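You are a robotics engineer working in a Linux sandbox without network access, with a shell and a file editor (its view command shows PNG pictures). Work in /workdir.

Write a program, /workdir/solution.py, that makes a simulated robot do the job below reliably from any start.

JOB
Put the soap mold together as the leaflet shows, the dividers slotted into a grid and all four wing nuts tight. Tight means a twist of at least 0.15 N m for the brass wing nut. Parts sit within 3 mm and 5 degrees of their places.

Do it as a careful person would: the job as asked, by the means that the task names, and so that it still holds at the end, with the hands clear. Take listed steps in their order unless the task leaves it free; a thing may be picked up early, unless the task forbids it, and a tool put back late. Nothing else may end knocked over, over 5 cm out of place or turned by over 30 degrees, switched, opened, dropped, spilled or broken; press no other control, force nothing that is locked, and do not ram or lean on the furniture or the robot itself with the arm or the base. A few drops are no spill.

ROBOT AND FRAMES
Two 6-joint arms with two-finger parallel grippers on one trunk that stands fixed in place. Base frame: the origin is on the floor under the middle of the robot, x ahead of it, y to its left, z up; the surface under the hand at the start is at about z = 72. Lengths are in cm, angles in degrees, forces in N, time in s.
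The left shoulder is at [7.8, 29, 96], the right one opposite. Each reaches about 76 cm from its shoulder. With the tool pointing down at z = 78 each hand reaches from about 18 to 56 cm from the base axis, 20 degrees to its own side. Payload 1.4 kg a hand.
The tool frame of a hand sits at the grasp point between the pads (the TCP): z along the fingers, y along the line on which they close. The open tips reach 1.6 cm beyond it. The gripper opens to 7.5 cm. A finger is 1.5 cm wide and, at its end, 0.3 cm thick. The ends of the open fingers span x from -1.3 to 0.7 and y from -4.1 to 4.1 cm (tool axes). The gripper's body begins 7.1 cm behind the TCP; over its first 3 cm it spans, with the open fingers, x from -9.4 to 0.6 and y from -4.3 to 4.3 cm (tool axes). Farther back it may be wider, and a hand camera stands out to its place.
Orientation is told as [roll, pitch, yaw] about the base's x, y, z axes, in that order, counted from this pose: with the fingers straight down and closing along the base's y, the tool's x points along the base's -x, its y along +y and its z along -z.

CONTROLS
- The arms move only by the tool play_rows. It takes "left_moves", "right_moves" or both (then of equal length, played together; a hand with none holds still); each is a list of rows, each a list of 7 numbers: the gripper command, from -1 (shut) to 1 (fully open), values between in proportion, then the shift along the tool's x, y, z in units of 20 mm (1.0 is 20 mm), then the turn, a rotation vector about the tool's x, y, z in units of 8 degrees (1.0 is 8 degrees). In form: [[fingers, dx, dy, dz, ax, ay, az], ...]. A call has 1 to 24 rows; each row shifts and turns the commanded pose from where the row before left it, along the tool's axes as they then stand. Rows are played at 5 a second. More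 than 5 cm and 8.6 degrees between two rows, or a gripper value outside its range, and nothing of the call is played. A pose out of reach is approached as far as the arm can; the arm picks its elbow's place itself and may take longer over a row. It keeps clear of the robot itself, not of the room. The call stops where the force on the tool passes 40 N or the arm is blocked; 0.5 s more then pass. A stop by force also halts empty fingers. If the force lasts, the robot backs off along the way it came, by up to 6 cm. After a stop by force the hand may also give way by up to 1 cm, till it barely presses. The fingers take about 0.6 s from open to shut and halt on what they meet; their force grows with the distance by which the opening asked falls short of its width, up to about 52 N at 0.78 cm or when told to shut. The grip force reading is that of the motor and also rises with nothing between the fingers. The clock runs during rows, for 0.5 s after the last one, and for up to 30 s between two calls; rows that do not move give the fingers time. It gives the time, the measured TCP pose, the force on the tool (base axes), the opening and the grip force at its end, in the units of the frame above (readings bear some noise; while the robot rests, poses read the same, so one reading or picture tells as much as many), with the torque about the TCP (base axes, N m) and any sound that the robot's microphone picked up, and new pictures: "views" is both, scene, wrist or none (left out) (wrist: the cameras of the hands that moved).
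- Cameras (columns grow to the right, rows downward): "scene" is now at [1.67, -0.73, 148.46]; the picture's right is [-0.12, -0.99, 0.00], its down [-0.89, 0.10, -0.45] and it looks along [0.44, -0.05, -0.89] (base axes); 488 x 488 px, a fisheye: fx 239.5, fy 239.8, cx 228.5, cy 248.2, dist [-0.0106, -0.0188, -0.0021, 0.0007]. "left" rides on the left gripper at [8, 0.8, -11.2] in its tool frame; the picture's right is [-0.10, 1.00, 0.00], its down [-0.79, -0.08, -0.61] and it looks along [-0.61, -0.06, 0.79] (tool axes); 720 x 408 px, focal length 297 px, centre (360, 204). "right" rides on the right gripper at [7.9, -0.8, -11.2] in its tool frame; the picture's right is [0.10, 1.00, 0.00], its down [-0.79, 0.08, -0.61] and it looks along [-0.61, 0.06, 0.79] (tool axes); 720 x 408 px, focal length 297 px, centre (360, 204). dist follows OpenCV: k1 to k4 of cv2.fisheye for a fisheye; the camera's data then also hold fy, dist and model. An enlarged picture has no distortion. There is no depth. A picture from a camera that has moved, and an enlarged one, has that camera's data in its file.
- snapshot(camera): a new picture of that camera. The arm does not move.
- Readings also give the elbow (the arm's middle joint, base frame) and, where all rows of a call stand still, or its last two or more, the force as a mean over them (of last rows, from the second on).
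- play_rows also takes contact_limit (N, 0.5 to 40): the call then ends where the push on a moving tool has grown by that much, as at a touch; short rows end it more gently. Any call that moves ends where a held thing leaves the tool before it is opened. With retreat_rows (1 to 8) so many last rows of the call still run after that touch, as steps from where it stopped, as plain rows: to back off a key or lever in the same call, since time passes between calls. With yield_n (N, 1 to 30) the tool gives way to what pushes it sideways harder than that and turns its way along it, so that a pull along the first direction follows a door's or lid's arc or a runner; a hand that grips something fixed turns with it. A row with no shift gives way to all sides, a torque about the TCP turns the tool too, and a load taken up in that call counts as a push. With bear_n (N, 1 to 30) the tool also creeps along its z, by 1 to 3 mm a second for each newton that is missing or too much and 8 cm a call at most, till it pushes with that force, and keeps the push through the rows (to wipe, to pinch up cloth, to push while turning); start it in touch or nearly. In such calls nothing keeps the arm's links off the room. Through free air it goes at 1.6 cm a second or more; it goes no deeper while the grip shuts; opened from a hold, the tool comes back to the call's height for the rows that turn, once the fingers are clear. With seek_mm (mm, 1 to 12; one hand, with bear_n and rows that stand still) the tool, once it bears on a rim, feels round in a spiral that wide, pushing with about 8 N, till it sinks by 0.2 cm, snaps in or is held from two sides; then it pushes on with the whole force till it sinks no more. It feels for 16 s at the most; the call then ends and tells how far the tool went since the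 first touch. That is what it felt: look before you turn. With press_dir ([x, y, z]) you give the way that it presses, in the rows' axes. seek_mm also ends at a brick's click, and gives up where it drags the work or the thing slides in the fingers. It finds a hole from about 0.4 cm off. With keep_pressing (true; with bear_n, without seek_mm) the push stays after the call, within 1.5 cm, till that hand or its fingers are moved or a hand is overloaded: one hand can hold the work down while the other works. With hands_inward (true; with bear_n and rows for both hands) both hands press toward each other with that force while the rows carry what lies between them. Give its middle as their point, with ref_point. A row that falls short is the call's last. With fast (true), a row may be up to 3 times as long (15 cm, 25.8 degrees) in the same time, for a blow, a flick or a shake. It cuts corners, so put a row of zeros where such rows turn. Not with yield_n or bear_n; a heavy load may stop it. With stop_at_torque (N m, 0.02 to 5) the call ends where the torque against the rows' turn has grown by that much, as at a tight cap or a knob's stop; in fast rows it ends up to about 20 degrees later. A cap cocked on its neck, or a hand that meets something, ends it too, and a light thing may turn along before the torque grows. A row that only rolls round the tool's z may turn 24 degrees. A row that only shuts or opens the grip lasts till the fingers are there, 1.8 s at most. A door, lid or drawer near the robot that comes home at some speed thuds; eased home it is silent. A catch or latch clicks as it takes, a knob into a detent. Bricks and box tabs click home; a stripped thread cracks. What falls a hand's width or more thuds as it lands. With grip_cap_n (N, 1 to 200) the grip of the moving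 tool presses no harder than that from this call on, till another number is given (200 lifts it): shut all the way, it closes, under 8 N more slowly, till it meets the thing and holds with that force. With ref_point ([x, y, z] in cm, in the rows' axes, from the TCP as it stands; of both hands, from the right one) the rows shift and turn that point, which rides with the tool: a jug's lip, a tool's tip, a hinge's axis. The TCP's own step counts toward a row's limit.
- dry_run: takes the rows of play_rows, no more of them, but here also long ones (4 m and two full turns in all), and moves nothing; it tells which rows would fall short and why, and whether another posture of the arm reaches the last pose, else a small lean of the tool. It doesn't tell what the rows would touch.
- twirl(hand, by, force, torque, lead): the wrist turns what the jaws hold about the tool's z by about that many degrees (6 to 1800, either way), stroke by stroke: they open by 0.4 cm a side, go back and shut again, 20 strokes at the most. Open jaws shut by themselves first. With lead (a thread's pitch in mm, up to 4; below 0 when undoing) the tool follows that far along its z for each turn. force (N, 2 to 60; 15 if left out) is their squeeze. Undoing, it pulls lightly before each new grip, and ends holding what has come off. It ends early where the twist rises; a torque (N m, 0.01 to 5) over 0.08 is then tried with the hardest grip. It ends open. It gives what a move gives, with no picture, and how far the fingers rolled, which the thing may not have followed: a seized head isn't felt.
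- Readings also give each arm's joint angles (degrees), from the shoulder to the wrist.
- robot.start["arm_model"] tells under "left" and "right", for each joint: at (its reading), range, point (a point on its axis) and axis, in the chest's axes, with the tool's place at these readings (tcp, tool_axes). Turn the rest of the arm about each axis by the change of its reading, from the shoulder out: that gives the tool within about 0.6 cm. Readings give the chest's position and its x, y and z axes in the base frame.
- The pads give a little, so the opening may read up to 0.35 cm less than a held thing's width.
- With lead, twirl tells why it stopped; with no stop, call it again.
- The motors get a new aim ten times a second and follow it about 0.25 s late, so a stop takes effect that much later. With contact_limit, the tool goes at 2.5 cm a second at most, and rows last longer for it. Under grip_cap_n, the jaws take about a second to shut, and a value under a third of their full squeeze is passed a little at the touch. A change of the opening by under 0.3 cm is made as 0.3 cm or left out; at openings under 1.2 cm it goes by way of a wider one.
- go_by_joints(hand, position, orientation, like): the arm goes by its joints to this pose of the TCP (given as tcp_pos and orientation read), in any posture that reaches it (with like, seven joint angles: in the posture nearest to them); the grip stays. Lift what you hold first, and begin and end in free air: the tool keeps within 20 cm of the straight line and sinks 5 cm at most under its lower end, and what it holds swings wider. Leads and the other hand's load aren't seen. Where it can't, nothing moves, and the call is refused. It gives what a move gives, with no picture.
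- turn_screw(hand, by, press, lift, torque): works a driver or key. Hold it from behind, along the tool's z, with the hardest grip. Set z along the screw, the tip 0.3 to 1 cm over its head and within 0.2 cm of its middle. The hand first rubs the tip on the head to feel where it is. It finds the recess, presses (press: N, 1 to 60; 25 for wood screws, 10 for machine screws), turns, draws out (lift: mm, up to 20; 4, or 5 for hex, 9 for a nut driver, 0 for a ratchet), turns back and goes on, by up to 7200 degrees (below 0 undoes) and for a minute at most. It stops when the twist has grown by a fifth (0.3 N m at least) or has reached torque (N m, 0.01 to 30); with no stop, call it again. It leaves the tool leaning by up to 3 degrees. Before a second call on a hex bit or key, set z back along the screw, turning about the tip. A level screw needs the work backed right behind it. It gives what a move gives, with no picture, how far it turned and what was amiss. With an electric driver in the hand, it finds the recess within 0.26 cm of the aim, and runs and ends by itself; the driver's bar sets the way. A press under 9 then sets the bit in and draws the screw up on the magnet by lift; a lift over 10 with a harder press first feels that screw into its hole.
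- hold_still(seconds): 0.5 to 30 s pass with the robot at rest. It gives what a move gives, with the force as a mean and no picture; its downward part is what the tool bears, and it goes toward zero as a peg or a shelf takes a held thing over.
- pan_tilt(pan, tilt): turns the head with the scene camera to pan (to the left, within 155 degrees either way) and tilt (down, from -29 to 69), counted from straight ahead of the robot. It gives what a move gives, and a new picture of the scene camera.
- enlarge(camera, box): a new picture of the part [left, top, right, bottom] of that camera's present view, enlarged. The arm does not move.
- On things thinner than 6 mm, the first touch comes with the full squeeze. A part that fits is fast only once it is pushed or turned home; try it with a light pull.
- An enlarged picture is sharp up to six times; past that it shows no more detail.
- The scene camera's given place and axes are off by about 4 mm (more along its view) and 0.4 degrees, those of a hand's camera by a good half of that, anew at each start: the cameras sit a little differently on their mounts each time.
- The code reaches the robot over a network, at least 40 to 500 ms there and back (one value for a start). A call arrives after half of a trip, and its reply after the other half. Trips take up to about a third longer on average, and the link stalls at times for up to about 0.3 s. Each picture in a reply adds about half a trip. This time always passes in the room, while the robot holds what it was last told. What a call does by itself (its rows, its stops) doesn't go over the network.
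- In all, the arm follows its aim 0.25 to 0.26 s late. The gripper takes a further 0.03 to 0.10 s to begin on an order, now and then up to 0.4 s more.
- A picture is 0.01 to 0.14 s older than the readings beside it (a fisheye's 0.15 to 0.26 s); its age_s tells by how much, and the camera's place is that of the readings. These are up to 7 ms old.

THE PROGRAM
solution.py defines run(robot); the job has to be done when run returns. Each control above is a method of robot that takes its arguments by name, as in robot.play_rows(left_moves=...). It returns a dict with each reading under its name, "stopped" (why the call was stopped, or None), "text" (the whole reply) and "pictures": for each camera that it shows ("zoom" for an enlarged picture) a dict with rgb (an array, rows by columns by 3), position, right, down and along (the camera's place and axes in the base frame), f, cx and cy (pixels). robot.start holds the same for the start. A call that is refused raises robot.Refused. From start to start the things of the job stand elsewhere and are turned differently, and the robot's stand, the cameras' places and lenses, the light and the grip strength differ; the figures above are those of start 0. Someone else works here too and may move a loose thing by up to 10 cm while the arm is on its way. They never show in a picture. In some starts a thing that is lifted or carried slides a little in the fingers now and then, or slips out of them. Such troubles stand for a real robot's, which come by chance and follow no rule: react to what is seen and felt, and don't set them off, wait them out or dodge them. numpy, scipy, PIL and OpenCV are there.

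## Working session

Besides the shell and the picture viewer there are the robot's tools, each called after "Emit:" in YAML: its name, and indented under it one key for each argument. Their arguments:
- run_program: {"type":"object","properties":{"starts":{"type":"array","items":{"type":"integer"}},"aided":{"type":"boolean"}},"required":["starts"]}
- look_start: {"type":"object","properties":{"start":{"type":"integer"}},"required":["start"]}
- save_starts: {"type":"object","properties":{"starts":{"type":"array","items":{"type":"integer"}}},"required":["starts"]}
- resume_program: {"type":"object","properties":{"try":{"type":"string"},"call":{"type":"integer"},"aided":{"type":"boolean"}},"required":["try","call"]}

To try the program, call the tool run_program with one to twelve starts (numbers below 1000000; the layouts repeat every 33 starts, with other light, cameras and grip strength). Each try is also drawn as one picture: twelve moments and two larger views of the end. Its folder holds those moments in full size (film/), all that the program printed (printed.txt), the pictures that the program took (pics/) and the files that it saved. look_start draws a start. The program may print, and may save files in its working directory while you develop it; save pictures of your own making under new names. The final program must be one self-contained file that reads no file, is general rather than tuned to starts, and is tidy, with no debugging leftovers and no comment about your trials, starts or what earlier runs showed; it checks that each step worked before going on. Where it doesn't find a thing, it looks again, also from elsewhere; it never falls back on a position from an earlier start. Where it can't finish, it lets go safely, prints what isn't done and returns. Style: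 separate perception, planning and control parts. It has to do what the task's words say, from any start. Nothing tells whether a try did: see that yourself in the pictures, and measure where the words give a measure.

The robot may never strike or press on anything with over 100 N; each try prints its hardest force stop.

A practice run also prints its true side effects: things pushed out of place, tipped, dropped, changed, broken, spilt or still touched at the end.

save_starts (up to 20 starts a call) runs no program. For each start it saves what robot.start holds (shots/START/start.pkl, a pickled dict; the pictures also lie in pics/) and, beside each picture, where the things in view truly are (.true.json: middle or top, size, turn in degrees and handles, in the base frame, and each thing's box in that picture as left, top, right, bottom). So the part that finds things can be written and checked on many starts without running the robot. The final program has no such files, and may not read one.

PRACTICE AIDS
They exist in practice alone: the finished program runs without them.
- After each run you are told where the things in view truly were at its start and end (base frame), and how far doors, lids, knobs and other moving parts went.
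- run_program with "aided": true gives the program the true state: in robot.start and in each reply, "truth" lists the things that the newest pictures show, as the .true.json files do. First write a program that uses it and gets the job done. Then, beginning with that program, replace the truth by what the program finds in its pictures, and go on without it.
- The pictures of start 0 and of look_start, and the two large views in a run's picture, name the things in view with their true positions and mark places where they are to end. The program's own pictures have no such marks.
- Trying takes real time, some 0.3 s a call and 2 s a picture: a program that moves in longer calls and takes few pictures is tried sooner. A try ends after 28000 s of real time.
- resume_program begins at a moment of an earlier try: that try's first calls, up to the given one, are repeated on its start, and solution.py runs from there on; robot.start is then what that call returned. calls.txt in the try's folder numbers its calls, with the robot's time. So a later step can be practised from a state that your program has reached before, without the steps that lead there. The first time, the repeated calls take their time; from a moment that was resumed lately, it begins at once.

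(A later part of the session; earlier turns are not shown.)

```bash
cd /workdir/dev/src; cat h_skills.py
```

```text
# ======================================================================================
# Control: taking, setting down and fitting parts
# ======================================================================================

HOVER = 0.35                 # how high a part is held over what it is to go into
# Where a part is tried in turn, from where the pictures put its seat.
TAPS = [0.045 * np.sqrt(max(i - 1, 0)) * np.array([np.cos(2.4 * i), np.sin(2.4 * i)]) for i in range(28)]
THREAD, LEAD_IN = 0.1, 0.45  # the studs' pitch, and how far a nut sinks over a stud before its thread takes
TIGHT = 0.26                 # the twist, in N m, at which a nut is left
WING_ROOM = 4.6              # an opening at which the fingers pass round a nut's wings


class Astray(Trouble):
    """A thing is not where it was believed to be."""

    def __init__(self, body, what):
        super().__init__(f"the {body.kind} {what}")
        self.body = body


class Bench:
    """What is known of the things on the table."""

    def __init__(self, things):
        self.things, self.fitted, self.tight = things, [], []
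        self.base = next(body for body in things if body.kind == "base")

    def groups(self):
        """Bodies that move together."""
        mold = [self.base] + self.fitted
        return [mold] + rigid_groups([body for body in self.things if body not in mold])

    def loose(self, kind):
        return [body for body in self.things if body.kind == kind and body not in self.fitted]

    def free_seats(self, kind, base_pose=None):
        base_pose = self.base.pose if base_pose is None else base_pose
        taken = [apply(inverse(self.base.pose), body.position) for body in self.fitted if body.kind == kind]
        return [[base_pose @ pose for pose in seat] for seat in seats_of(kind)
                if all(length(seat[0][:2, 3] - place[:2]) > 1.5 for place in taken)]

    def terrain(self, *without):
        return Terrain([body for body in self.things if body not in without])


def clamped(hold, kind):
    """A part's pose in the tool's axes once the jaws have centred it and turned it square to themselves."""
    normal = hold[:3, 2 if pinches(kind, inverse(hold)) else 1]
    aim = Y * np.sign(normal[1])
    hold = twisted(hold, np.r_[0, 0, 0, unit(np.cross(normal, aim)) * angle_between(normal, aim)], GRIP_POINT)
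    return shifted(hold, -Y * apply(hold, Z * HUB_HEIGHT / 2 * (kind == "nut"))[1])


def play_of(load, tool, eye):
    """How a part may be off in the fingers. A nut is too small to show how far it is from the camera."""
    if load.kind == "nut":
        sight = tool_axes(apply(load.pose, Z) - eye, tool[:3, 1])
        return np.hstack([spread_of((0.25, 0.04, 0), 0, sight), spread_of(0, (2, 3, 5), tool[:3, :3])])
    shift, pitch = (0.15, 1.2) if load.kind == "green divider" else (0.3, 3.0)
    return spread_of((shift, 0.04, shift), (0.4, pitch, 0.4), tool[:3, :3])


def feet(body, pose=None):
    """The two ends of a part's lower edge."""
    reach = 0.0 if body.kind == "nut" else body.shape.high[0] - 1.0
    return apply(body.pose if pose is None else pose, [(x, 0, body.shape.low[2]) for x in both(reach)])


class Hands:
    """The robot's ways of handling parts, each checked by sight and by feel."""

    def __init__(self, rig, bench):
        self.rig, self.bench = rig, bench
        self.views = []                   # the pictures of the last look
        self.origin = None                # the tool's pose when it took its load

    # ---- looking ----

    def look(self, arm, unsure=None, slack=(0.4, 3), head=False, close=None):
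        """Fits the hand, its load and the things near it to new pictures.

        A body that is unsure may be off by the slack, in cm and degrees. Close is a point to enlarge.
        """
        if arm.stretched:
            self.rig.pause(1.0)
        self.views = [self.rig.hand_view(arm)] + ([self.rig.close_view(arm, close, 7)] if close is not None else [])
        if head:
            self.views.append(self.rig.head_view_of(
                0.6 * (arm.load or self.bench.base).position + 0.4 * self.bench.base.position, 36))
        hand = Body("robot", arm.tool, PALM)
        movers = [hand] + self.views + self.bench.things
        before, outcomes = [mover.pose for mover in movers], []
        for doubt in (1, 3):
            set_poses(movers, before)
            match = self._match(arm, hand, head, unsure, slack, doubt)
            outcomes.append((match.quality() / doubt ** 0.3, match, [mover.pose for mover in movers]))
            if match.quality() > 0.4:
                break
        _, match, poses = max(outcomes, key=lambda outcome: outcome[0])
        set_poses(movers, poses if match.quality() > 0.15 else before)
        arm.trim = hand.pose @ inverse(arm.model.tool(arm.true_joints))
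        if arm.load:
            arm.hold = inverse(hand.pose) @ arm.load.pose
        return match

    def _match(self, arm, hand, head, unsure, slack, doubt):
        """Fits first the hand to the things round it, then its load, then all together."""
        views, things, load = self.views, self.bench.things, [arm.load] if arm.load else []
        groups = [[body for body in group if body is not arm.load] for group in self.bench.groups()]
        groups = [group for group in groups
                  if any(b.kind not in ROUGH_KINDS and length(b.position - hand.position) < 32 for b in group)]
        targets = [body for group in groups for body in group if body.kind not in ROUGH_KINDS]
        main = [Freedom(views[:len(views) - head] + [hand] + load, hand.position, doubt * spread_of(0.25, 0.5))]
        main += [freedom for group in groups if unsure in group for freedom in resting_freedoms(group, *slack)]
        main += [Freedom([view], view.eye, spread_of(0.15, 0.15)) for view in views[len(views) - head:]]
        others = [sliding(group, 0.15, 4 if group[0].kind == "nut" else 0.5) for group in groups if unsure not in group]
        if targets:
            fit(views, targets, main, things, searches=2 + (doubt > 1), gap=6.0)
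        if load:
            main.append(Freedom(load, apply(hand.pose, GRIP_POINT),
                                play_of(arm.load, hand.pose, views[0].eye) * doubt ** 0.7))
            fit(views, load, main[-1:], things, searches=2, gap=4.0)
        return fit(views, load + targets, main + others, things, searches=0, gap=5.0)

    def inspect(self, arm, body):
        """Finds out just how a body near the hand rests on the table."""
        believed, small = body.pose, body.kind == "nut"
        quality = self.look(arm, body, (0.4, 10 if small else 2.5), close=body.position if small else None).quality(body)
        report("  inspect", round(quality, 2))
        if small and quality < 0.4:
            others = [other for other in self.bench.things if other is not body]
            spot = brass_near(self.views, apply(believed, 0.85 * Z), others)
            rival, nut = identify_nut(self.views, spot, others, 0.3)
            report("  identify", round(rival, 2), nut.pose[2, 2].round(2), nut.position - believed[:3, 3])
            if rival > quality:
                quality, body.pose = rival, nut.pose
        if quality < LEAST_QUALITY:
            body.pose = believed
            raise Astray(body, "is not where it was")
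        if body.kind.endswith("wall"):
            face_grooves(self.views, body, self.bench.things)

    # ---- moving ----

    def _check(self, arm, done):
        if arm.load and (arm.width < 0.12 or "left the tool" in (self.rig.stop or "")):
            body, arm.load, arm.hold = arm.load, None, None
            raise Astray(body, "has slipped out of the fingers")
        if not done:
            raise Trouble(f"the {arm.hand} arm was stopped: {self.rig.stop}")

    def line(self, arm, *goals, **options):
        self._check(arm, self.rig.line(arm, *goals, **options))

    def _fly(self, arm, joints):
        for _ in range(3):
            legs = way_through_air(arm, self.bench.terrain(arm.load), joints)
            path = [step for leg, pace in zip(legs, (2.0, 3.0, 2.0)) if np.abs(leg[-1] - leg[0]).max() > 0.002
                    for step in spaced(arm.side, leg, pace)]
            done = not path or self.rig.follow({arm: path})
            if self.rig.stop != OUT_OF_REACH:
                break
        self._check(arm, done)

    def park(self, arm):
        parked = posture(PARKED, arm.side)
        if np.abs(arm.joints - parked).max() > 5 * DEG:
            arm.trim = np.eye(4)
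            self._fly(arm, parked)

    def travel(self, arm, tool, alone=True):
        """Takes a hand through the air to a pose, with the other arm out of the way."""
        for other in self.rig.arms:
            if other is not arm and alone:
                self.park(other)
        if length(arm.tool[:3, 3] - tool[:3, 3]) > 8:
            arm.trim = np.eye(4)
        self._fly(arm, arm.joints_for(tool))

    def back_off(self, arm, distance=3.5):
        """Draws the hand up from where it is, leaning toward its own axis as far as the reach asks."""
        tool = arm.tool
        for lean in (0.5, 1, 3):
            goal = shifted(tool, distance * unit(Z - lean * tool[:3, 2]))
            if joint_margin(arm.joints_for(goal)) > 0:
                break
        self.line(arm, goal)

    def let_go(self, arm, opening):
        arm.load = arm.hold = None
        self.rig.set_opening([arm], opening)

    # ---- taking and setting down ----

    def take(self, pick):
        """Takes a body and lifts it a little. Tells False if a look has shown that the pick must be planned anew."""
        arm, body, rig = pick.arm, pick.body, self.rig
        arm.opening = pick.opening
        self.travel(arm, pick.before(pick.tool))
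        planned, small = level_pose(body), body.kind == "nut"
        self.inspect(arm, body)
        report("take", arm.hand, body.kind, tw(planned, body.pose), "skew", pick.skew / DEG)
        change = twist_between(planned, level_pose(body))
        if length(change[:3]) > 1.0 or length(change[3:]) > 12 * DEG:
            return False
        tool = pick.tool
        self.line(arm, pick.before(tool), shifted(tool, Z * (0.15 if small else 0)), pace=1.0)
        if small:
            rig.settle(arm, tool, FINGER_TIP, [0.12, 0.25, 0.07] + [2 * DEG] * 3, 4)
        report("  down", (inverse(tool) @ arm.tool)[:3, 3], tw(tool, arm.tool)[2:])
        rig.set_opening([arm], 0, grip_cap_n=200)
        report("  shut", arm.width, (inverse(tool) @ arm.tool)[:3, 3])
        surplus = 0 if pick.skewed else arm.width - grip_width(body.kind, pick.grasp)
        if arm.width < 0.12 or not -0.4 < surplus < (0.05 if small else 0.4):
            self.let_go(arm, pick.opening)
            self.back_off(arm)
            raise Astray(body, "did not come to sit well in the fingers")
        turned = twisted(body.pose, np.r_[0, 0, 0, pick.skew], apply(tool, GRIP_POINT))
        arm.load, arm.hold, self.origin = body, clamped(inverse(arm.tool) @ turned, body.kind), arm.tool
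        self.line(arm, shifted(arm.tool, Z * 2.0), pace=0.8)
        return True

    def touch_down(self, arm, tool):
        """Lowers the hand past a pose till it stays behind its command, because the load has met the table."""
        press = min(arm.press_depth(4), 0.5)
        for depth in press + np.array([0.1, 0.35, 0.6, 0.85]):
            self.line(arm, shifted(tool, -Z * depth), pace=0.3, free=False)
            report("  touch", round(depth, 2), round(arm.tool[2, 3] - tool[2, 3], 2), self.rig.reply[arm.hand + "_ft_force"])
            if arm.tool[2, 3] - (tool[2, 3] - depth) > max(0.6 * press, 0.2):
                return

    def set_down(self, arm, rest, grasp):
        """Sets the load down on the table and finds out how it has come to rest."""
        body = arm.load
        tool = resting_tools(body.kind, rest[None], grasp[None])[0, 0]
        self.travel(arm, shifted(tool, Z * 2.0))
        self.line(arm, shifted(tool, Z * 0.4), pace=0.8)
        self.touch_down(arm, tool)
        report("  set", tw(tool, arm.tool))
        landed = body.pose
        if pinches(body.kind, grasp) and rest[2, 2] > 0.9:
            self.let_go(arm, arm.width + 0.7)
            away = -unit(tool[:3, 2] * (1, 1, 0))
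            self.line(arm, shifted(arm.tool, 2.0 * away + 0.3 * Z), pace=0.4, free=False)
        else:
            self.let_go(arm, min(arm.width + 2.0, FULL_OPENING))
        self.back_off(arm)
        body.pose = shifted(rest, (landed[:3, 3] - rest[:3, 3]) * (1, 1, 0))
        planned = body.pose
        self.inspect(arm, body)
        report("  lies", tw(planned, body.pose))

    def put_back(self, arm):
        """Returns the load to where it was taken."""
        self.travel(arm, shifted(self.origin, Z * 2.5))
        self.line(arm, shifted(self.origin, Z * 0.4), pace=0.8)
        self.touch_down(arm, self.origin)
        self.let_go(arm, min(arm.width + 1.4, FULL_OPENING))
        self.back_off(arm)

    # ---- drawing the base ----

    def draw_base(self, goal):
        """Draws the base to a goal with both hands on its near studs."""
        rig, base = self.rig, self.bench.base
        grasps = {arm: stud_grasp(arm, self.bench.terrain(base), base, goal)[1] for arm in rig.arms}
        for arm in rig.arms:
            self.park(arm)
        for arm, grasp in grasps.items():
            arm.opening = 2.6
            self.travel(arm, shifted(base.pose @ grasp, Z * 5), alone=False)
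            if self.look(arm, base, (0.3, 1)).quality(base) < LEAST_QUALITY:
                raise Astray(base, "is not where it was")
        for arm, grasp in grasps.items():
            self.line(arm, shifted(base.pose @ grasp, Z * 4.5), base.pose @ grasp, pace=1.2)
        rig.set_opening(rig.arms, 0, grip_cap_n=200)
        report("studs", [arm.width for arm in rig.arms])
        if min(arm.width for arm in rig.arms) > 0.2:
            holds = {arm: inverse(base.pose) @ arm.tool for arm in rig.arms}
            aim = base.pose
            for _ in range(3):
                start, aim = aim, twisted(aim, twist_between(base.pose, goal), aim[:3, 3])
                count = int(length(aim[:3, 3] - start[:3, 3]) / 1.0) + 2
                poses = np.array([blend(start, aim, share) for share in np.linspace(0, 1, count)[1:]])
                paths = {arm: arm.joints_for(poses @ holds[arm]) for arm in rig.arms}
                good = min(np.cumprod((joint_margin(path) > 0) & (body_margin(np.nan_to_num(path), arm.side) > 0)).sum()
                           for arm, path in paths.items())
                if good == 0 or not rig.follow({arm: list(path[:good]) for arm, path in paths.items()}, free=False):
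                    break
                studs = [apply(arm.tool @ inverse(holds[arm]), (-STUD_X, arm.side * STUD_Y, STUD_TOP - 3)) for arm in rig.arms]
                yaw = np.arctan2(*(studs[0] - studs[1])[1::-1]) - np.pi / 2
                base.pose = flat(*np.mean(studs, 0)[:2], TABLE_Z, yaw) @ frame(X * STUD_X)
                if good < len(poses) or length(base.position - goal[:3, 3]) < 0.6:
                    break
            for arm in rig.arms:
                report("drawn", tw(goal @ holds[arm], arm.tool), rig.reply[arm.hand + "_ft_force"])
            rig.follow({arm: [arm.joints] for arm in rig.arms}, free=False)
        rig.set_opening(rig.arms, 2.6)
        for arm in rig.arms:
            self.line(arm, shifted(arm.tool, Z * 5.5))
        planned = base.pose
        match = self.look(rig.arms[0], base, (0.4, 1), head=True)
        report("base", round(match.quality(base), 2), tw(planned, base.pose), tw(goal, base.pose))

    # ---- fitting ----

    def over(self, seat, height, offset=(0, 0)):
        """The pose at a height over a seat that is given in the base's axes."""
        return shifted(self.bench.base.pose @ seat, np.r_[offset, height])

    def height_over(self, body, seat):
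        """How high the higher end of a part is over its seat."""
        return float((feet(body) - feet(body, self.over(seat, 0)))[:, 2].max())

    def steer(self, arm, pose, tries=1, free=True):
        """Nudges the load's lower edge toward its place at a pose."""
        ends = feet(arm.load, arm.hold)
        lever = max(length(ends[0] - ends[1]) / 2, 2.0)
        tolerances = [0.05, 0.05, 0.15, 0.7 * DEG, 0.7 * DEG, 0.05 / lever]
        for _ in range(tries):
            moved = self.rig.nudge(arm, pose @ inverse(arm.hold), ends.mean(0), tolerances, free)
            self._check(arm, not self.rig.stop)
            if not moved:
                break

    def align(self, arm, seat, height):
        """Brings the load near a place over its seat and finds out just where it is."""
        body, base = arm.load, self.bench.base
        for _ in range(4):
            match = self.look(arm, base, (0.2, 0.5), head=True, close=body.position if body.kind == "nut" else None)
            miss = feet(body) - feet(body, self.over(seat, height))
            report("  align", round(match.quality(body), 2), round(match.quality(base), 2), miss.ravel(), tw(inverse(arm.hold), self.grasp)[[0, 2, 4]], truth_miss(self, arm), arm.joints[2] / DEG // 1)
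            if match.quality(base, *self.bench.fitted) < LEAST_QUALITY:
                raise Astray(base, "is not where it was")
            if match.quality(body) < 0.6 * LEAST_QUALITY:
                raise Trouble(f"the {body.kind} does not sit in the fingers as it should")
            if np.abs(miss).max() < 0.6:
                return
            self.line(arm, self.over(seat, height) @ inverse(arm.hold), pace=0.8)

    def tap(self, arm, seat, level, offset):
        """Lowers the load from just over a level at which it meets the mold; tells whether it has gone in."""
        body = arm.load
        enough = 0.22 if body.kind == "nut" else 0.55
        self.steer(arm, self.over(seat, level + HOVER, offset), 4)
        f = lambda: (feet(body) - feet(body, self.over(seat, level))).ravel()[:3 if body.kind == "nut" else 6]   # DEV
        log = [f()]   # DEV
        self.steer(arm, self.over(seat, level - 0.2, offset), free=False)
        log.append(f())   # DEV
        for newtons, least in ((1.5, 0.15), (2.5, 0.3), (3.0, 0.45)):
            self._check(arm, self.rig.press(arm, newtons))
            sunk = level - self.height_over(body, seat)
            log.append(f())   # DEV
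            if not least < sunk < enough:
                break
        report("  tap", offset, sunk > enough, *log, truth_miss(self, arm))
        return sunk > enough

    def enter(self, arm, seat):
        """Taps about over a seat till the load goes in."""
        kind = arm.load.kind
        level = HANDLING[kind].level
        self.grasp = inverse(arm.hold)   # DEV
        self.travel(arm, self.over(seat, level + 1.3) @ inverse(arm.hold))
        for number, offset in enumerate(TAPS):
            if number % 4 == 0:
                self.align(arm, seat, level + HOVER + 0.1)
            if self.tap(arm, seat, level, offset) and (kind != "nut" or self.catch_thread(arm, seat)):
                return
            self.line(arm, self.over(seat, level + HOVER + 0.1) @ inverse(arm.hold), pace=0.6)
        raise Trouble(f"the {kind} does not go into its seat")

    def lower(self, arm, seat, height, wiggle=0.0):
        """Lowers the load to a height over its seat; with a wiggle, it also leads it round in circles there."""
        goal, angles = self.over(seat, height), np.linspace(0, 4 * np.pi, 17)
        sizes = wiggle * np.sin(angles / 4) ** 0.5 if wiggle else []
        poses = [goal] + [goal @ flat(size * np.cos(angle), size * np.sin(angle), 0, 0.1 * size * np.sin(1.5 * angle))
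                          for size, angle in zip(sizes, angles)]
        tools = np.array(poses) @ inverse(arm.hold)
        path = self.rig.line_path(arm, tools[:1], 0.6) + list(arm.joints_for(tools)[1:])
        self._check(arm, self.rig.follow({arm: path}, free=False))

    def push_home(self, arm, seat):
        """Lowers a load that has gone in onto its seat; where it sticks, it is eased and tried again."""
        body, top = arm.load, HANDLING[arm.load.kind].level
        for wiggle in (0, 0, 0.4, 0.7, 0.7, 1.0):
            self.lower(arm, seat, max(self.height_over(body, seat) - 2.0, -0.4) if wiggle else -0.4, wiggle)
            height = self.height_over(body, seat)
            report("  home", wiggle, (feet(body) - feet(body, self.over(seat, 0))).ravel(), self.rig.reply[arm.hand + "_ft_force"], truth_miss(self, arm))
            if height < 0.35:
                return True
            if not wiggle:
                self.lower(arm, seat, min(height + 0.5, top - 0.5))
        return False

    def sight_in_mold(self, arm, body):
        """A copy of a fitted part, at the height and turn at which new pictures show it."""
        bench, small = self.bench, body.kind == "nut"
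        match = self.look(arm, bench.base, (0.2, 0.5), head=not small, close=body.position if small else None)
        if match.quality(bench.base, *bench.fitted) < LEAST_QUALITY:
            raise Astray(bench.base, "is not where it was")
        seen = Body(body.kind, body.pose)
        spread = spread_of((0, 0, 0.25), (0, 0, 8) if small else (0, 1, 0), body.pose[:3, :3])
        match = fit(self.views, [seen], [Freedom([seen], seen.position, spread)],
                    [other for other in bench.things if other is not body], searches=2, gap=3.0)
        report("  seen", round(match.quality(), 2), tw(body.pose, seen.pose)[2:], match.doubt(seen, feet(seen)[0])[2].round(2))
        if match.quality() < 0.6 * LEAST_QUALITY:
            bench.fitted.remove(body)
            raise Astray(body, "has not stayed in the mold")
        return seen

    def fit_in(self, arm, goal):
        """Lowers the load into its seat, lets go of it and checks that it sits there."""
        body, seat = arm.load, inverse(self.bench.base.pose) @ goal
        self.enter(arm, seat)
        for _ in range(3):
            if not self.push_home(arm, seat):
                self.lower(arm, seat, HANDLING[body.kind].level + 1.3)
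                raise Trouble(f"the {body.kind} sticks on the way to its seat")
            grasp = inverse(arm.hold)
            self.let_go(arm, arm.width + 1.2)
            body.pose = self.over(seat, 0)
            self.bench.fitted.append(body)
            self.back_off(arm)
            seen = self.sight_in_mold(arm, body)
            if self.height_over(seen, seat) < 0.3:
                return
            self.line(arm, seen.pose @ grasp, pace=0.8)
            self.grip(arm, body, seen.pose)
            self.bench.fitted.remove(body)
        raise Trouble(f"the {body.kind} does not stay down in its seat")

    def grip(self, arm, body, pose):
        """Shuts the fingers on a part in the mold."""
        self.rig.set_opening([arm], 0)
        if not abs(arm.width - HANDLING[body.kind].thickness) < 0.28:
            self.let_go(arm, HANDLING[body.kind].thickness + 1.2)
            raise Trouble(f"the fingers did not close well on the {body.kind} in the mold")
        arm.load, arm.hold = body, clamped(inverse(arm.tool) @ pose, body.kind)

    # ---- screwing ----

    def wind(self, arm, axis, angle, newtons=0.0, step=7.5 * DEG, **options):
        """Turns the hand about an upright axis, bearing down a little; tells whether the twist has stopped it."""
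        shares = np.linspace(0, 1, int(abs(angle) / step) + 2)[1:]
        path = arm.joints_for(np.array([twisted(arm.tool, np.r_[0, 0, 0, Z * angle * share], axis) for share in shares]))
        if joint_margin(path).min() < -1 * DEG:
            raise Trouble(f"the {arm.hand} arm cannot turn round the stud")
        commands = [command + Chain(joints, arm.side).bend(-Z * newtons)
                    for command, joints in zip(arm.commands_along(path), path)]
        done = self.rig.send({arm: commands}, **options)
        resisted = "torque grew" in (self.rig.stop or "")
        self._check(arm, done or resisted)
        return resisted

    def catch_thread(self, arm, seat):
        """Gives a nut on a stud's tip half a turn, and tries with a light pull whether its thread has taken."""
        nut, axis = arm.load, self.over(seat, 0)[:3, 3]
        start = yaw_of(arm.tool)
        cocked = self.wind(arm, axis, -190 * DEG, newtons=2.0, stop_at_torque=0.2)
        low = nut.position[2]
        if not cocked:
            self._check(arm, self.rig.press(arm, -4.0))
        report("  catch", cocked, round(low - axis[2], 2), round(nut.position[2] - low, 2), truth_miss(self, arm))
        if not cocked and nut.position[2] - low < 0.5:
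            self.rig.follow({arm: [arm.joints]}, free=False)
            return True
        self.wind(arm, axis, (start - yaw_of(arm.tool)) % (2 * np.pi), newtons=-1.0)
        self.line(arm, shifted(arm.tool, Z * 0.7), pace=0.5)
        return False

    def regrip(self, arm, nut, look):
        """Takes a nut on its stud by the hub, with the wrist wound back; gives the turn that a stroke can make."""
        axis = nut.position
        start = yaw_of(stroke_start(arm, axis))
        short = (start - yaw_of(nut.pose) + 10 * DEG) % np.pi - 10 * DEG
        tool = flat(*axis, start - short) @ HUB_GRASP
        arm.opening = WING_ROOM
        if length(arm.tool[:3, 3] - tool[:3, 3]) < 1.5:
            self.wind(arm, axis, (yaw_of(tool) - yaw_of(arm.tool) + 30 * DEG) % (2 * np.pi) - 30 * DEG)
        else:
            self.travel(arm, shifted(tool, Z * 2.5))
        grasp = inverse(nut.pose) @ tool
        if look:
            nut.pose = self.sight_in_mold(arm, nut).pose
            nut.pose[2, 3] = max(nut.position[2], TABLE_Z + NUT_SEAT)
        miss = twist_between(arm.tool, nut.pose @ grasp)
        if length(miss[:3]) > 1.0 or length(miss[3:]) > 5 * DEG:
            self.line(arm, nut.pose @ grasp, pace=0.8)
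        self.rig.settle(arm, nut.pose @ grasp, FINGER_TIP, [0.12, 0.2, 0.1] + [2 * DEG] * 3, 3)
        self.grip(arm, nut, nut.pose)
        return short - np.pi

    def release_nut(self, arm, height):
        """Lets go of a nut that is on a stud, at about a height over its seat."""
        nut = arm.load
        self.let_go(arm, WING_ROOM)
        seat = min((self.over(seat[0], max(height, 0))[:3, 3] for seat in seats_of("nut")),
                   key=lambda place: length(place - nut.position))
        nut.pose = flat(*seat, yaw_of(nut.pose))
        if nut not in self.bench.fitted:
            self.bench.fitted.append(nut)

    def start_nut(self, arm, goal):
        """Brings the held nut onto a stud's thread."""
        self.enter(arm, inverse(self.bench.base.pose) @ goal)
        self.release_nut(arm, HANDLING["nut"].level - LEAD_IN - THREAD / 2)

    def tighten(self, arm, nut):
        """Turns a nut down by half turns till it resists, and tries once more, slowly, that it does."""
        for stroke in range(24):
            angle = self.regrip(arm, nut, look=stroke % 4 == 0)
            axis, yaw = nut.position.copy(), yaw_of(arm.tool)
            resisted = self.wind(arm, axis, angle, stop_at_torque=TIGHT)
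            first = yaw_of(arm.tool)   # DEV
            tight = resisted and self.wind(arm, axis, -16 * DEG, step=1.5 * DEG, stop_at_torque=TIGHT)
            turned = (yaw - yaw_of(arm.tool) + 0.2) % (2 * np.pi) - 0.2
            if resisted: report("  stroke", stroke, round(turned / DEG), round(wrap(first - yaw_of(arm.tool)) / DEG), tight, true_of(nut) and true_of(nut)["foot_top_z"])   # DEV
            self.release_nut(arm, axis[2] - TABLE_Z - NUT_SEAT - THREAD * turned / (2 * np.pi))
            if tight:
                self.back_off(arm, 2.5)
                if self.sight_in_mold(arm, nut).position[2] > TABLE_Z + NUT_SEAT + 0.3:
                    raise Trouble("a nut binds before it is down on its bar")
                return
        raise Trouble("a nut does not come tight")
```

```bash
cd /workdir/dev/src; cat i_job.py; cat ../rig.py; cat ../e22.py; cat ../e23.py
```

```text
# ======================================================================================
# The job
# ======================================================================================

ORDER = ("long wall", "short wall", "white divider", "green divider", "bar", "nut")     # as the leaflet shows


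class Job:
    """Puts the mold together step by step; a step that goes wrong is looked into and tried again."""

    def __init__(self, robot):
        self.rig = Rig(robot)
        self.arms = self.rig.arms
        self.bench = self.hands = None
        self.pick = None                  # the last pick that was begun
        self.false_leads = []             # things as they were believed to be, but were not found by the hand

    def run(self):
        self.get_bearings()
        self.bring_base_near()
        for kind in ORDER:
            self.persist(lambda: self.fit_next(kind), 10 + 6 * len(seats_of(kind)))
        self.bench.tight = self.bench.tight[-1:]
        self.persist(self.tighten_next, 10)
        for arm in self.arms:
            self.hands.park(arm)

    def persist(self, step, tries):
        """Repeats a step till it tells that it has nothing left to do."""
        last = Trouble("a step makes no headway")
        for _ in range(tries):
            try:
                if not step():
                    return
            except (Trouble, self.rig.robot.Refused) as trouble:
                last = trouble
                report("TROUBLE", trouble)
                self.recover(trouble)
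        raise Trouble(str(last))

    # ---- finding things ----

    def get_bearings(self):
        """Finds the kit, learns the arms' errors from it, and checks each find with the hand cameras."""
        rig = self.rig
        rig.follow({arm: spaced(arm.side, [arm.joints, posture(PARKED, arm.side)], 3.5) for arm in self.arms})
        things = []
        for pan in (0, 12, -12):
            rig.aim_head(pan)
            views = rig.overview()
            things = survey(views)
            if sum(lacking(things).values()) < 4 and "base" not in lacking(things):
                break
        hand_views = calibrate(rig, things, views)
        rated = qualities(hand_views, things)
        report("survey", dict(lacking(things)), [(b.kind[:7], round(q, 2)) for b, q in rated.items() if q < 0.4])
        things = [body for group in rigid_groups(things) for body in group
                  if min(rated.get(member, 1) for member in group) > LEAST_QUALITY]
        if rig.pan:
            rig.aim_head(0)
        for outlook in [[view] for view in hand_views] + [views]:
            if lacking(things):
                found = survey(outlook, things)
                if found: report("found", [(b.kind, b.position) for b in found])   # DEV
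                things += self.borne_out(found, things, hand_views + views)
        if "base" in lacking(things):
            raise Trouble("the mold's base is not to be seen")
        self.bench = Bench(things)
        self.hands = Hands(rig, self.bench)
        if lacking(things).keys() - {"leaflet"}:
            self.search()
        save_state(rig, self.bench, "calibrated")

    @staticmethod
    def borne_out(found, known, views):
        """Those of some new finds that views from several places bear out, fitted to them."""
        kept = []
        for group in rigid_groups(found):
            targets = [body for body in group if body.kind not in ROUGH_KINDS] or group
            if fit(views, targets, resting_freedoms(group, 0.3, 2), known + found, gap=5.0).quality() > 0.3:
                kept += group
        return kept

    def outlooks(self):
        """Views of the table from one place after another: from the head, then from the hands."""
        for arm in self.arms:
            self.hands.park(arm)
        yield self.rig.overview()
        for place, arm in itertools.product([PARKED] + LOOKOUTS, self.arms):
            self.hands.travel(arm, arm.model.tool(posture(place, arm.side)))
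            self.hands.look(arm)
            yield self.hands.views

    def bias(self, body, missed):
        """A find is likelier near where a thing went missing, and less so where the hand has found nothing."""
        away = min([length(body.position - other.position) for other in missed if other.kind == body.kind], default=0)
        doubts = sum(lead.kind == body.kind and length(lead.position - body.position) < 1.5 for lead in self.false_leads)
        return -0.003 * np.clip(away - 12, 0, 25) - 0.03 * doubts

    def search(self, suspect=None):
        """Checks all things against new pictures, and looks for those that are not where they were."""
        bench, missed, moved = self.bench, [], []
        held = [arm.load for arm in self.arms if arm.load]
        for number, views in enumerate(self.outlooks()):
            if number == 0:
                rated = qualities(views, bench.things)
                for group in bench.groups():
                    worth = np.mean([rated[body] for body in group if body in rated] or [1])
                    single = len(group) == 1 and group[0].kind in KIT.keys() & HANDLING.keys()
                    if group[0] not in held and (worth < 0.2 or suspect in group and (single or worth < 0.35)):
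                        (missed if single else moved).append(group)
                missed = [group[0] for group in missed]
                bench.things[:] = [body for body in bench.things if body not in missed]
                report("lost", [(b.kind, round(rated.get(b, -1), 2)) for b in missed], [g[0].kind for g in moved])
            moved = [group for group in moved if not find_moved(views, group, bench.things)]
            table = TableMap(views)
            for kind, count in lacking(bench.things).items():
                if kind.endswith("rack"):
                    bench.things += find_rack(table, kind, bench.things)
                elif kind in HANDLING:
                    for body in find_parts(table, kind, bench.things, count, lambda find: self.bias(find, missed)):
                        body.setbacks = [s for old in missed for s in old.setbacks if overlap(old, body) > 0]
                        bench.things.append(body)
                        report("found", number, body.kind, body.position, body.pose[2, 2].round(1))
            if not moved and not lacking(bench.things).keys() - {"leaflet"}:
                return
        raise Trouble("not found: " + ", ".join([group[0].kind for group in moved] + list(lacking(bench.things))))

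    def recover(self, trouble):
        """Gets the hands clear after a step has gone wrong, and looks anew where things may have moved."""
        hands, pick = self.hands, self.pick
        if pick:
            pick.body.setbacks.append((pick.arm, pick.grasp))
        try:
            for arm in self.arms:
                self.get_clear(arm)
                if arm.load and not arm.load.kind.endswith("divider") and len(arm.load.setbacks) % 2 == 0:
                    hands.put_back(arm)
        except Trouble as further:
            report("FURTHER", further)
            trouble = further if isinstance(further, Astray) else trouble
        if isinstance(trouble, Astray):
            self.false_leads.append(Body(trouble.body.kind, trouble.body.pose))
            self.search(trouble.body)

    def get_clear(self, arm):
        """Raises a hand from what it is at; a nut that is on its stud is left there."""
        if arm.load in self.bench.fitted:
            self.hands.release_nut(arm, 0.3)
        elif not arm.load and arm.opening < arm.width + 0.1 < 3.0:
            self.hands.let_go(arm, arm.width + 1.2)
        if arm.tool[2, 3] < 86:
            self.hands.back_off(arm)

    # ---- moving parts ----

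    def route(self, body, base_pose, later=None, keep_free=()):
        """The route to any free seat; nuts go to the far studs first, which only one arm reaches."""
        seats = self.bench.free_seats(body.kind, base_pose)
        if body.kind == "nut":
            seats = [seat for seat in seats if seat[0][0, 3] > base_pose[0, 3]] or seats
        return Route(self.arms, body, sum(seats, []), self.bench.terrain(body), later, keep_free)

    def move(self, routes, clearing=False):
        """Takes the part with the cheapest route one move further: into the mold, or to a better place."""
        hands = self.hands
        arm = next((arm for arm in self.arms if arm.load), None)
        if arm:
            route = next(route for route in routes if route.body is arm.load)
        else:
            (cost, self.pick), route = min(((route.pick(clearing), route) for route in routes), key=lambda o: o[0][0])
            report("plan", route.kind, round(cost, 2), route.body.position)
            if self.pick is None:
                raise Trouble(f"no way to take the {route.kind}")
            arm = self.pick.arm
            if not hands.take(self.pick):
                return
        pose, final = route.place(arm, inverse(arm.hold), clearing)
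        if not final and not (self.pick.skewed and route.kind == "nut"):
            match = hands.look(arm, close=arm.load.position if route.kind == "nut" else None)
            report("  held", round(match.quality(arm.load), 2), tw(self.pick.grasp, inverse(arm.hold)), short(true_of(arm.load)))
            pose, final = route.place(arm, inverse(arm.hold), clearing)
        if not final:
            hands.set_down(arm, pose, inverse(arm.hold))
            report("  true", short(true_of(route.body)))
        elif route.kind == "nut":
            hands.start_nut(arm, pose)
        else:
            hands.fit_in(arm, pose)
        if final: report("FITTED", route.kind, short(true_of(route.body))); save_state(self.rig, self.bench, route.kind.replace(" ", "_"))   # DEV
        self.pick = None

    def bring_base_near(self):
        """Clears a way for the base and draws it to where the hands reach all of it."""
        bench = self.bench
        goal = base_goal(self.arms, bench.things, bench.base)

        def step():
            blocking = [arm.load for arm in self.arms if arm.load] or in_the_way(bench.things, bench.base, goal)
            if blocking:
                future = Body("base", goal)
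                later = Terrain([future] + [b for b in bench.things if b is not bench.base and b not in blocking])
                keep_free = [grown(corridor(bench.base, goal), 2), grown(footprint(future), 4.5)]
                self.move([self.route(body, goal, later, keep_free) for body in blocking], clearing=True)
                return True
            if length(bench.base.position - goal[:3, 3]) < 3 and base_place_cost(self.arms, bench.base.pose) \
                    < base_place_cost(self.arms, goal) + 2:
                return False
            self.hands.draw_base(goal)
            return True

        self.persist(step, 30)
        save_state(self.rig, bench, "drawn")

    def fit_next(self, kind):
        """Makes one move toward having all parts of a kind in place; tells False once they are."""
        bench = self.bench
        if not any(arm.load for arm in self.arms) and self.tighten_next():
            return True
        if not bench.free_seats(kind):
            return False
        if not bench.loose(kind):
            raise Trouble(f"a {kind} is missing")
        keep_free = [grown(footprint(bench.base), 3)]
        self.move([self.route(body, bench.base.pose, None, keep_free) for body in bench.loose(kind)])
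        return True

    def tighten_next(self):
        """Tightens a nut that is on its stud and not known to be tight; tells False if there is none."""
        for nut in self.bench.fitted:
            if nut.kind == "nut" and nut not in self.bench.tight:
                arm = min(self.arms, key=lambda arm: stroke_cost(arm, nut.position)
                          + 0.5 * (length(arm.tool[:3, 3] - nut.position) > 4))
                self.hands.tighten(arm, nut)
                self.bench.tight.append(nut)
                report("TIGHT", short(true_of(nut))); save_state(self.rig, self.bench, "tight")   # DEV
                return True
        return False

    # ---- ending early ----

    def give_up(self, trouble):
        """Puts down what is held, takes the hands away and tells what is not done."""
        for arm in self.arms if self.hands else ():
            try:
                self.get_clear(arm)
                if arm.load:
                    self.hands.put_back(arm)
                self.hands.park(arm)
            except (Trouble, self.rig.robot.Refused) as further:
                print("While letting go:", further)
        left = [f"{len(self.bench.free_seats(kind))} x {kind}" for kind in ORDER
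                if self.bench.free_seats(kind)] if self.bench else ["all parts"]
        slack = 4 - len(self.bench.tight) if self.bench else 4
        print(f"Not done, because {trouble}. Still to fit: {', '.join(left) or 'nothing'}; nuts not tight: {slack}.")


def run(robot):
    job = Job(robot)
    try:
        job.run()
        print("The mold is together and all four wing nuts are tight.")
    except (Trouble, robot.Refused) as trouble:
        job.give_up(trouble)

# ---- experiment harness ----
import pickle, time
np.set_printoptions(precision=2,suppress=True,linewidth=200)
def tw(a,b): return twist_between(a,b)*[1,1,1,57.3,57.3,57.3]
TAP=[];MAX_CALLS=[500];MAX_WALL=[1500];T0=time.time()
class Budget(BaseException): pass
class Tap:
    def __init__(s,robot): s._r=robot; s.log=[('start',{},robot.start,None)]; s.start=robot.start; s.Refused=robot.Refused; s.truth=robot.start.get('truth',[]); s.seen={}; s.time=0; s.looks=[]
    def __getattr__(s,name):
        f=getattr(s._r,name)
        def call(**kw):
            if len(s.log)==2: globals()['T0']=time.time()
            if len(s.log)>1 and len(s.log)>MAX_CALLS[0] or len(s.log)>1 and time.time()-T0>MAX_WALL[0]: raise Budget('%d calls %.0f s wall'%(len(s.log),time.time()-T0))
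            r=f(**kw); s.log.append((name,kw,{k:v for k,v in r.items() if k!='pictures'},None))
            if r.get('truth'): s.truth=r['truth']
            s.time=r.get('time',s.time)
            return r
        return call
TRACE=open('trace.txt','w')
def report(*a): print('%d %.0fs'%(len(TAP[0].log)-1,TAP[0].time),*a,flush=True,file=TRACE)
NAMES={'long wall':'long mold','short wall':'short mold','bar':'bar','white divider':'white','green divider':'green','nut':'nut','base':'base'}
LASTB=[None]
def true_of(body):
    c=[t for t in TAP[0].truth if NAMES[body.kind] in t['name']]
    return min(c,key=lambda t:length(np.array(t['centre'])-body.position)) if c else None
def truth_miss(hands,arm):
    t,b=true_of(arm.load),true_of(hands.bench.base) or LASTB[0];LASTB[0]=b
    if not t or not b: return ''
    B=flat(*b['centre'][:2],72,(b['yaw']+90)*DEG)
    mid=apply(arm.load.pose,(arm.load.shape.low+arm.load.shape.high)/2)
    return 'err %s t%s'%(mid-hands.bench.base.position-np.array(t['centre'])+B[:3,3],t['tilt'])
def say(rig,arm,tag=''):
    r=rig.reply;h=arm.hand
    report(tag,'p',arm.tool[:3,3],'o',tool_degrees(arm.tool[:3,:3]),'F',r[h+'_ft_force'],'T',r[h+'_ft_torque'],'w',arm.width,r['stopped'] or '')
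def overlay(view,targets,scenery=(),gap=4.0):
    im=np.ascontiguousarray(view.rgb.astype(np.uint8)[...,::-1])
    e=Edges(view,targets,scenery,gap)
    if len(e.owner):
        for p,q in zip(e.pixels,e.scores(1).max(1)):
            cv2.circle(im,tuple(int(v) for v in np.rint(p*16)),12,(0,int(255*min(1,q*2)),int(255*min(1,2-2*q))),-1,cv2.LINE_AA,4)
    return im
_look=Hands.look
def _logged_look(self,arm,*a,**k):
    before=dict(things=[(b.kind,b.pose) for b in self.bench.things],tool=arm.tool,load=self.bench.things.index(arm.load) if arm.load else None)
    m=_look(self,arm,*a,**k);n=len(TAP[0].log)-1
    for i,v in enumerate(self.views):
        cv2.imwrite('look_%04d_%d.jpg'%(n,i),overlay(v,m.targets,self.bench.things),[1,88])
    return m
Hands.look=_logged_look
def save_state(rig,bench,name):
    st=dict(n=len(TAP[0].log)-1,things=[(b.kind,b.pose) for b in bench.things],fitted=[bench.things.index(b) for b in bench.fitted],tight=[bench.things.index(b) for b in bench.tight],head=rig.head_error,tint=rig.tint,fisheye=rig.fisheye,
      arms=[dict({k:v for k,v in a.__dict__.items() if k not in('model','load')},m=a.model.__dict__,load=bench.things.index(a.load) if a.load else None) for a in rig.arms])
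    for a in st['arms']: a['picture']=dict(a['picture'],rgb=a['picture']['rgb'].shape)
    st['fisheye']=dict(st['fisheye'],rgb=st['fisheye']['rgb'].shape)
    pickle.dump(st,open('state_%04d_%s.pkl'%(st['n'],name),'wb'))
def load_state(robot,st):
    bench=Bench([Body(k,p) for k,p in st['things']]);bench.fitted=[bench.things[i] for i in st['fitted']]
    bench.tight=[bench.things[i] for i in st.get('tight',[])]
    rig=Rig.__new__(Rig);rig.pan=0;rig.robot,rig.reply,rig.head_error=robot,robot.start,st['head'];rig.arms=[];rig.stop=None;rig.tint=st.get('tint',np.array([0,.05,.02]))
    rig.fisheye=dict(st['fisheye'],rgb=np.zeros(st['fisheye']['rgb'],np.uint8))
    for d in st['arms']:
        a=Arm.__new__(Arm);d=dict(d);a.model=ArmModel(d['side']);a.model.__dict__.update(d.pop('m'));a.__dict__.update(d)
        a.picture=dict(a.picture,rgb=np.zeros(a.picture['rgb'],np.uint8))
        a.tint=d.get('tint',np.array([0,.05,0]) if d['side']>0 else np.array([0,-.12,.11]))
        a.load=None if d['load'] is None else bench.things[d['load']];rig.arms.append(a)
    return rig,bench
job_run=run
def run(robot):
    global T0
    robot.start.get('time');T0=time.time()
    t=Tap(robot);TAP.append(t)
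    try: go(t)
    except Budget as e: print('BUDGET',e)
    except Exception as e:
        import traceback
        print('EXC',repr(e),[(f.name,f.lineno) for f in traceback.extract_tb(e.__traceback__)][-6:])
    finally: print('wall %.0f s, cpu %.0f s, %d calls'%(time.time()-T0,time.process_time(),len(t.log))); pickle.dump(t.log,open('log.pkl','wb'))
def resume(robot):
    st=min(STATES,key=lambda s:sum(np.abs(a['joints']-read_joints(robot.start,a['hand'])).sum() for a in s['arms']))
    return load_state(robot,st)
def go(robot):
    MAX_CALLS[0]=1500;MAX_WALL[0]=3600
    job_run(robot)
def go(robot):
    MAX_CALLS[0]=700;MAX_WALL[0]=1500
    job=resumed_job(robot)
    try: job.run();print('DONE')
    except Trouble as e: job.give_up(e)
```

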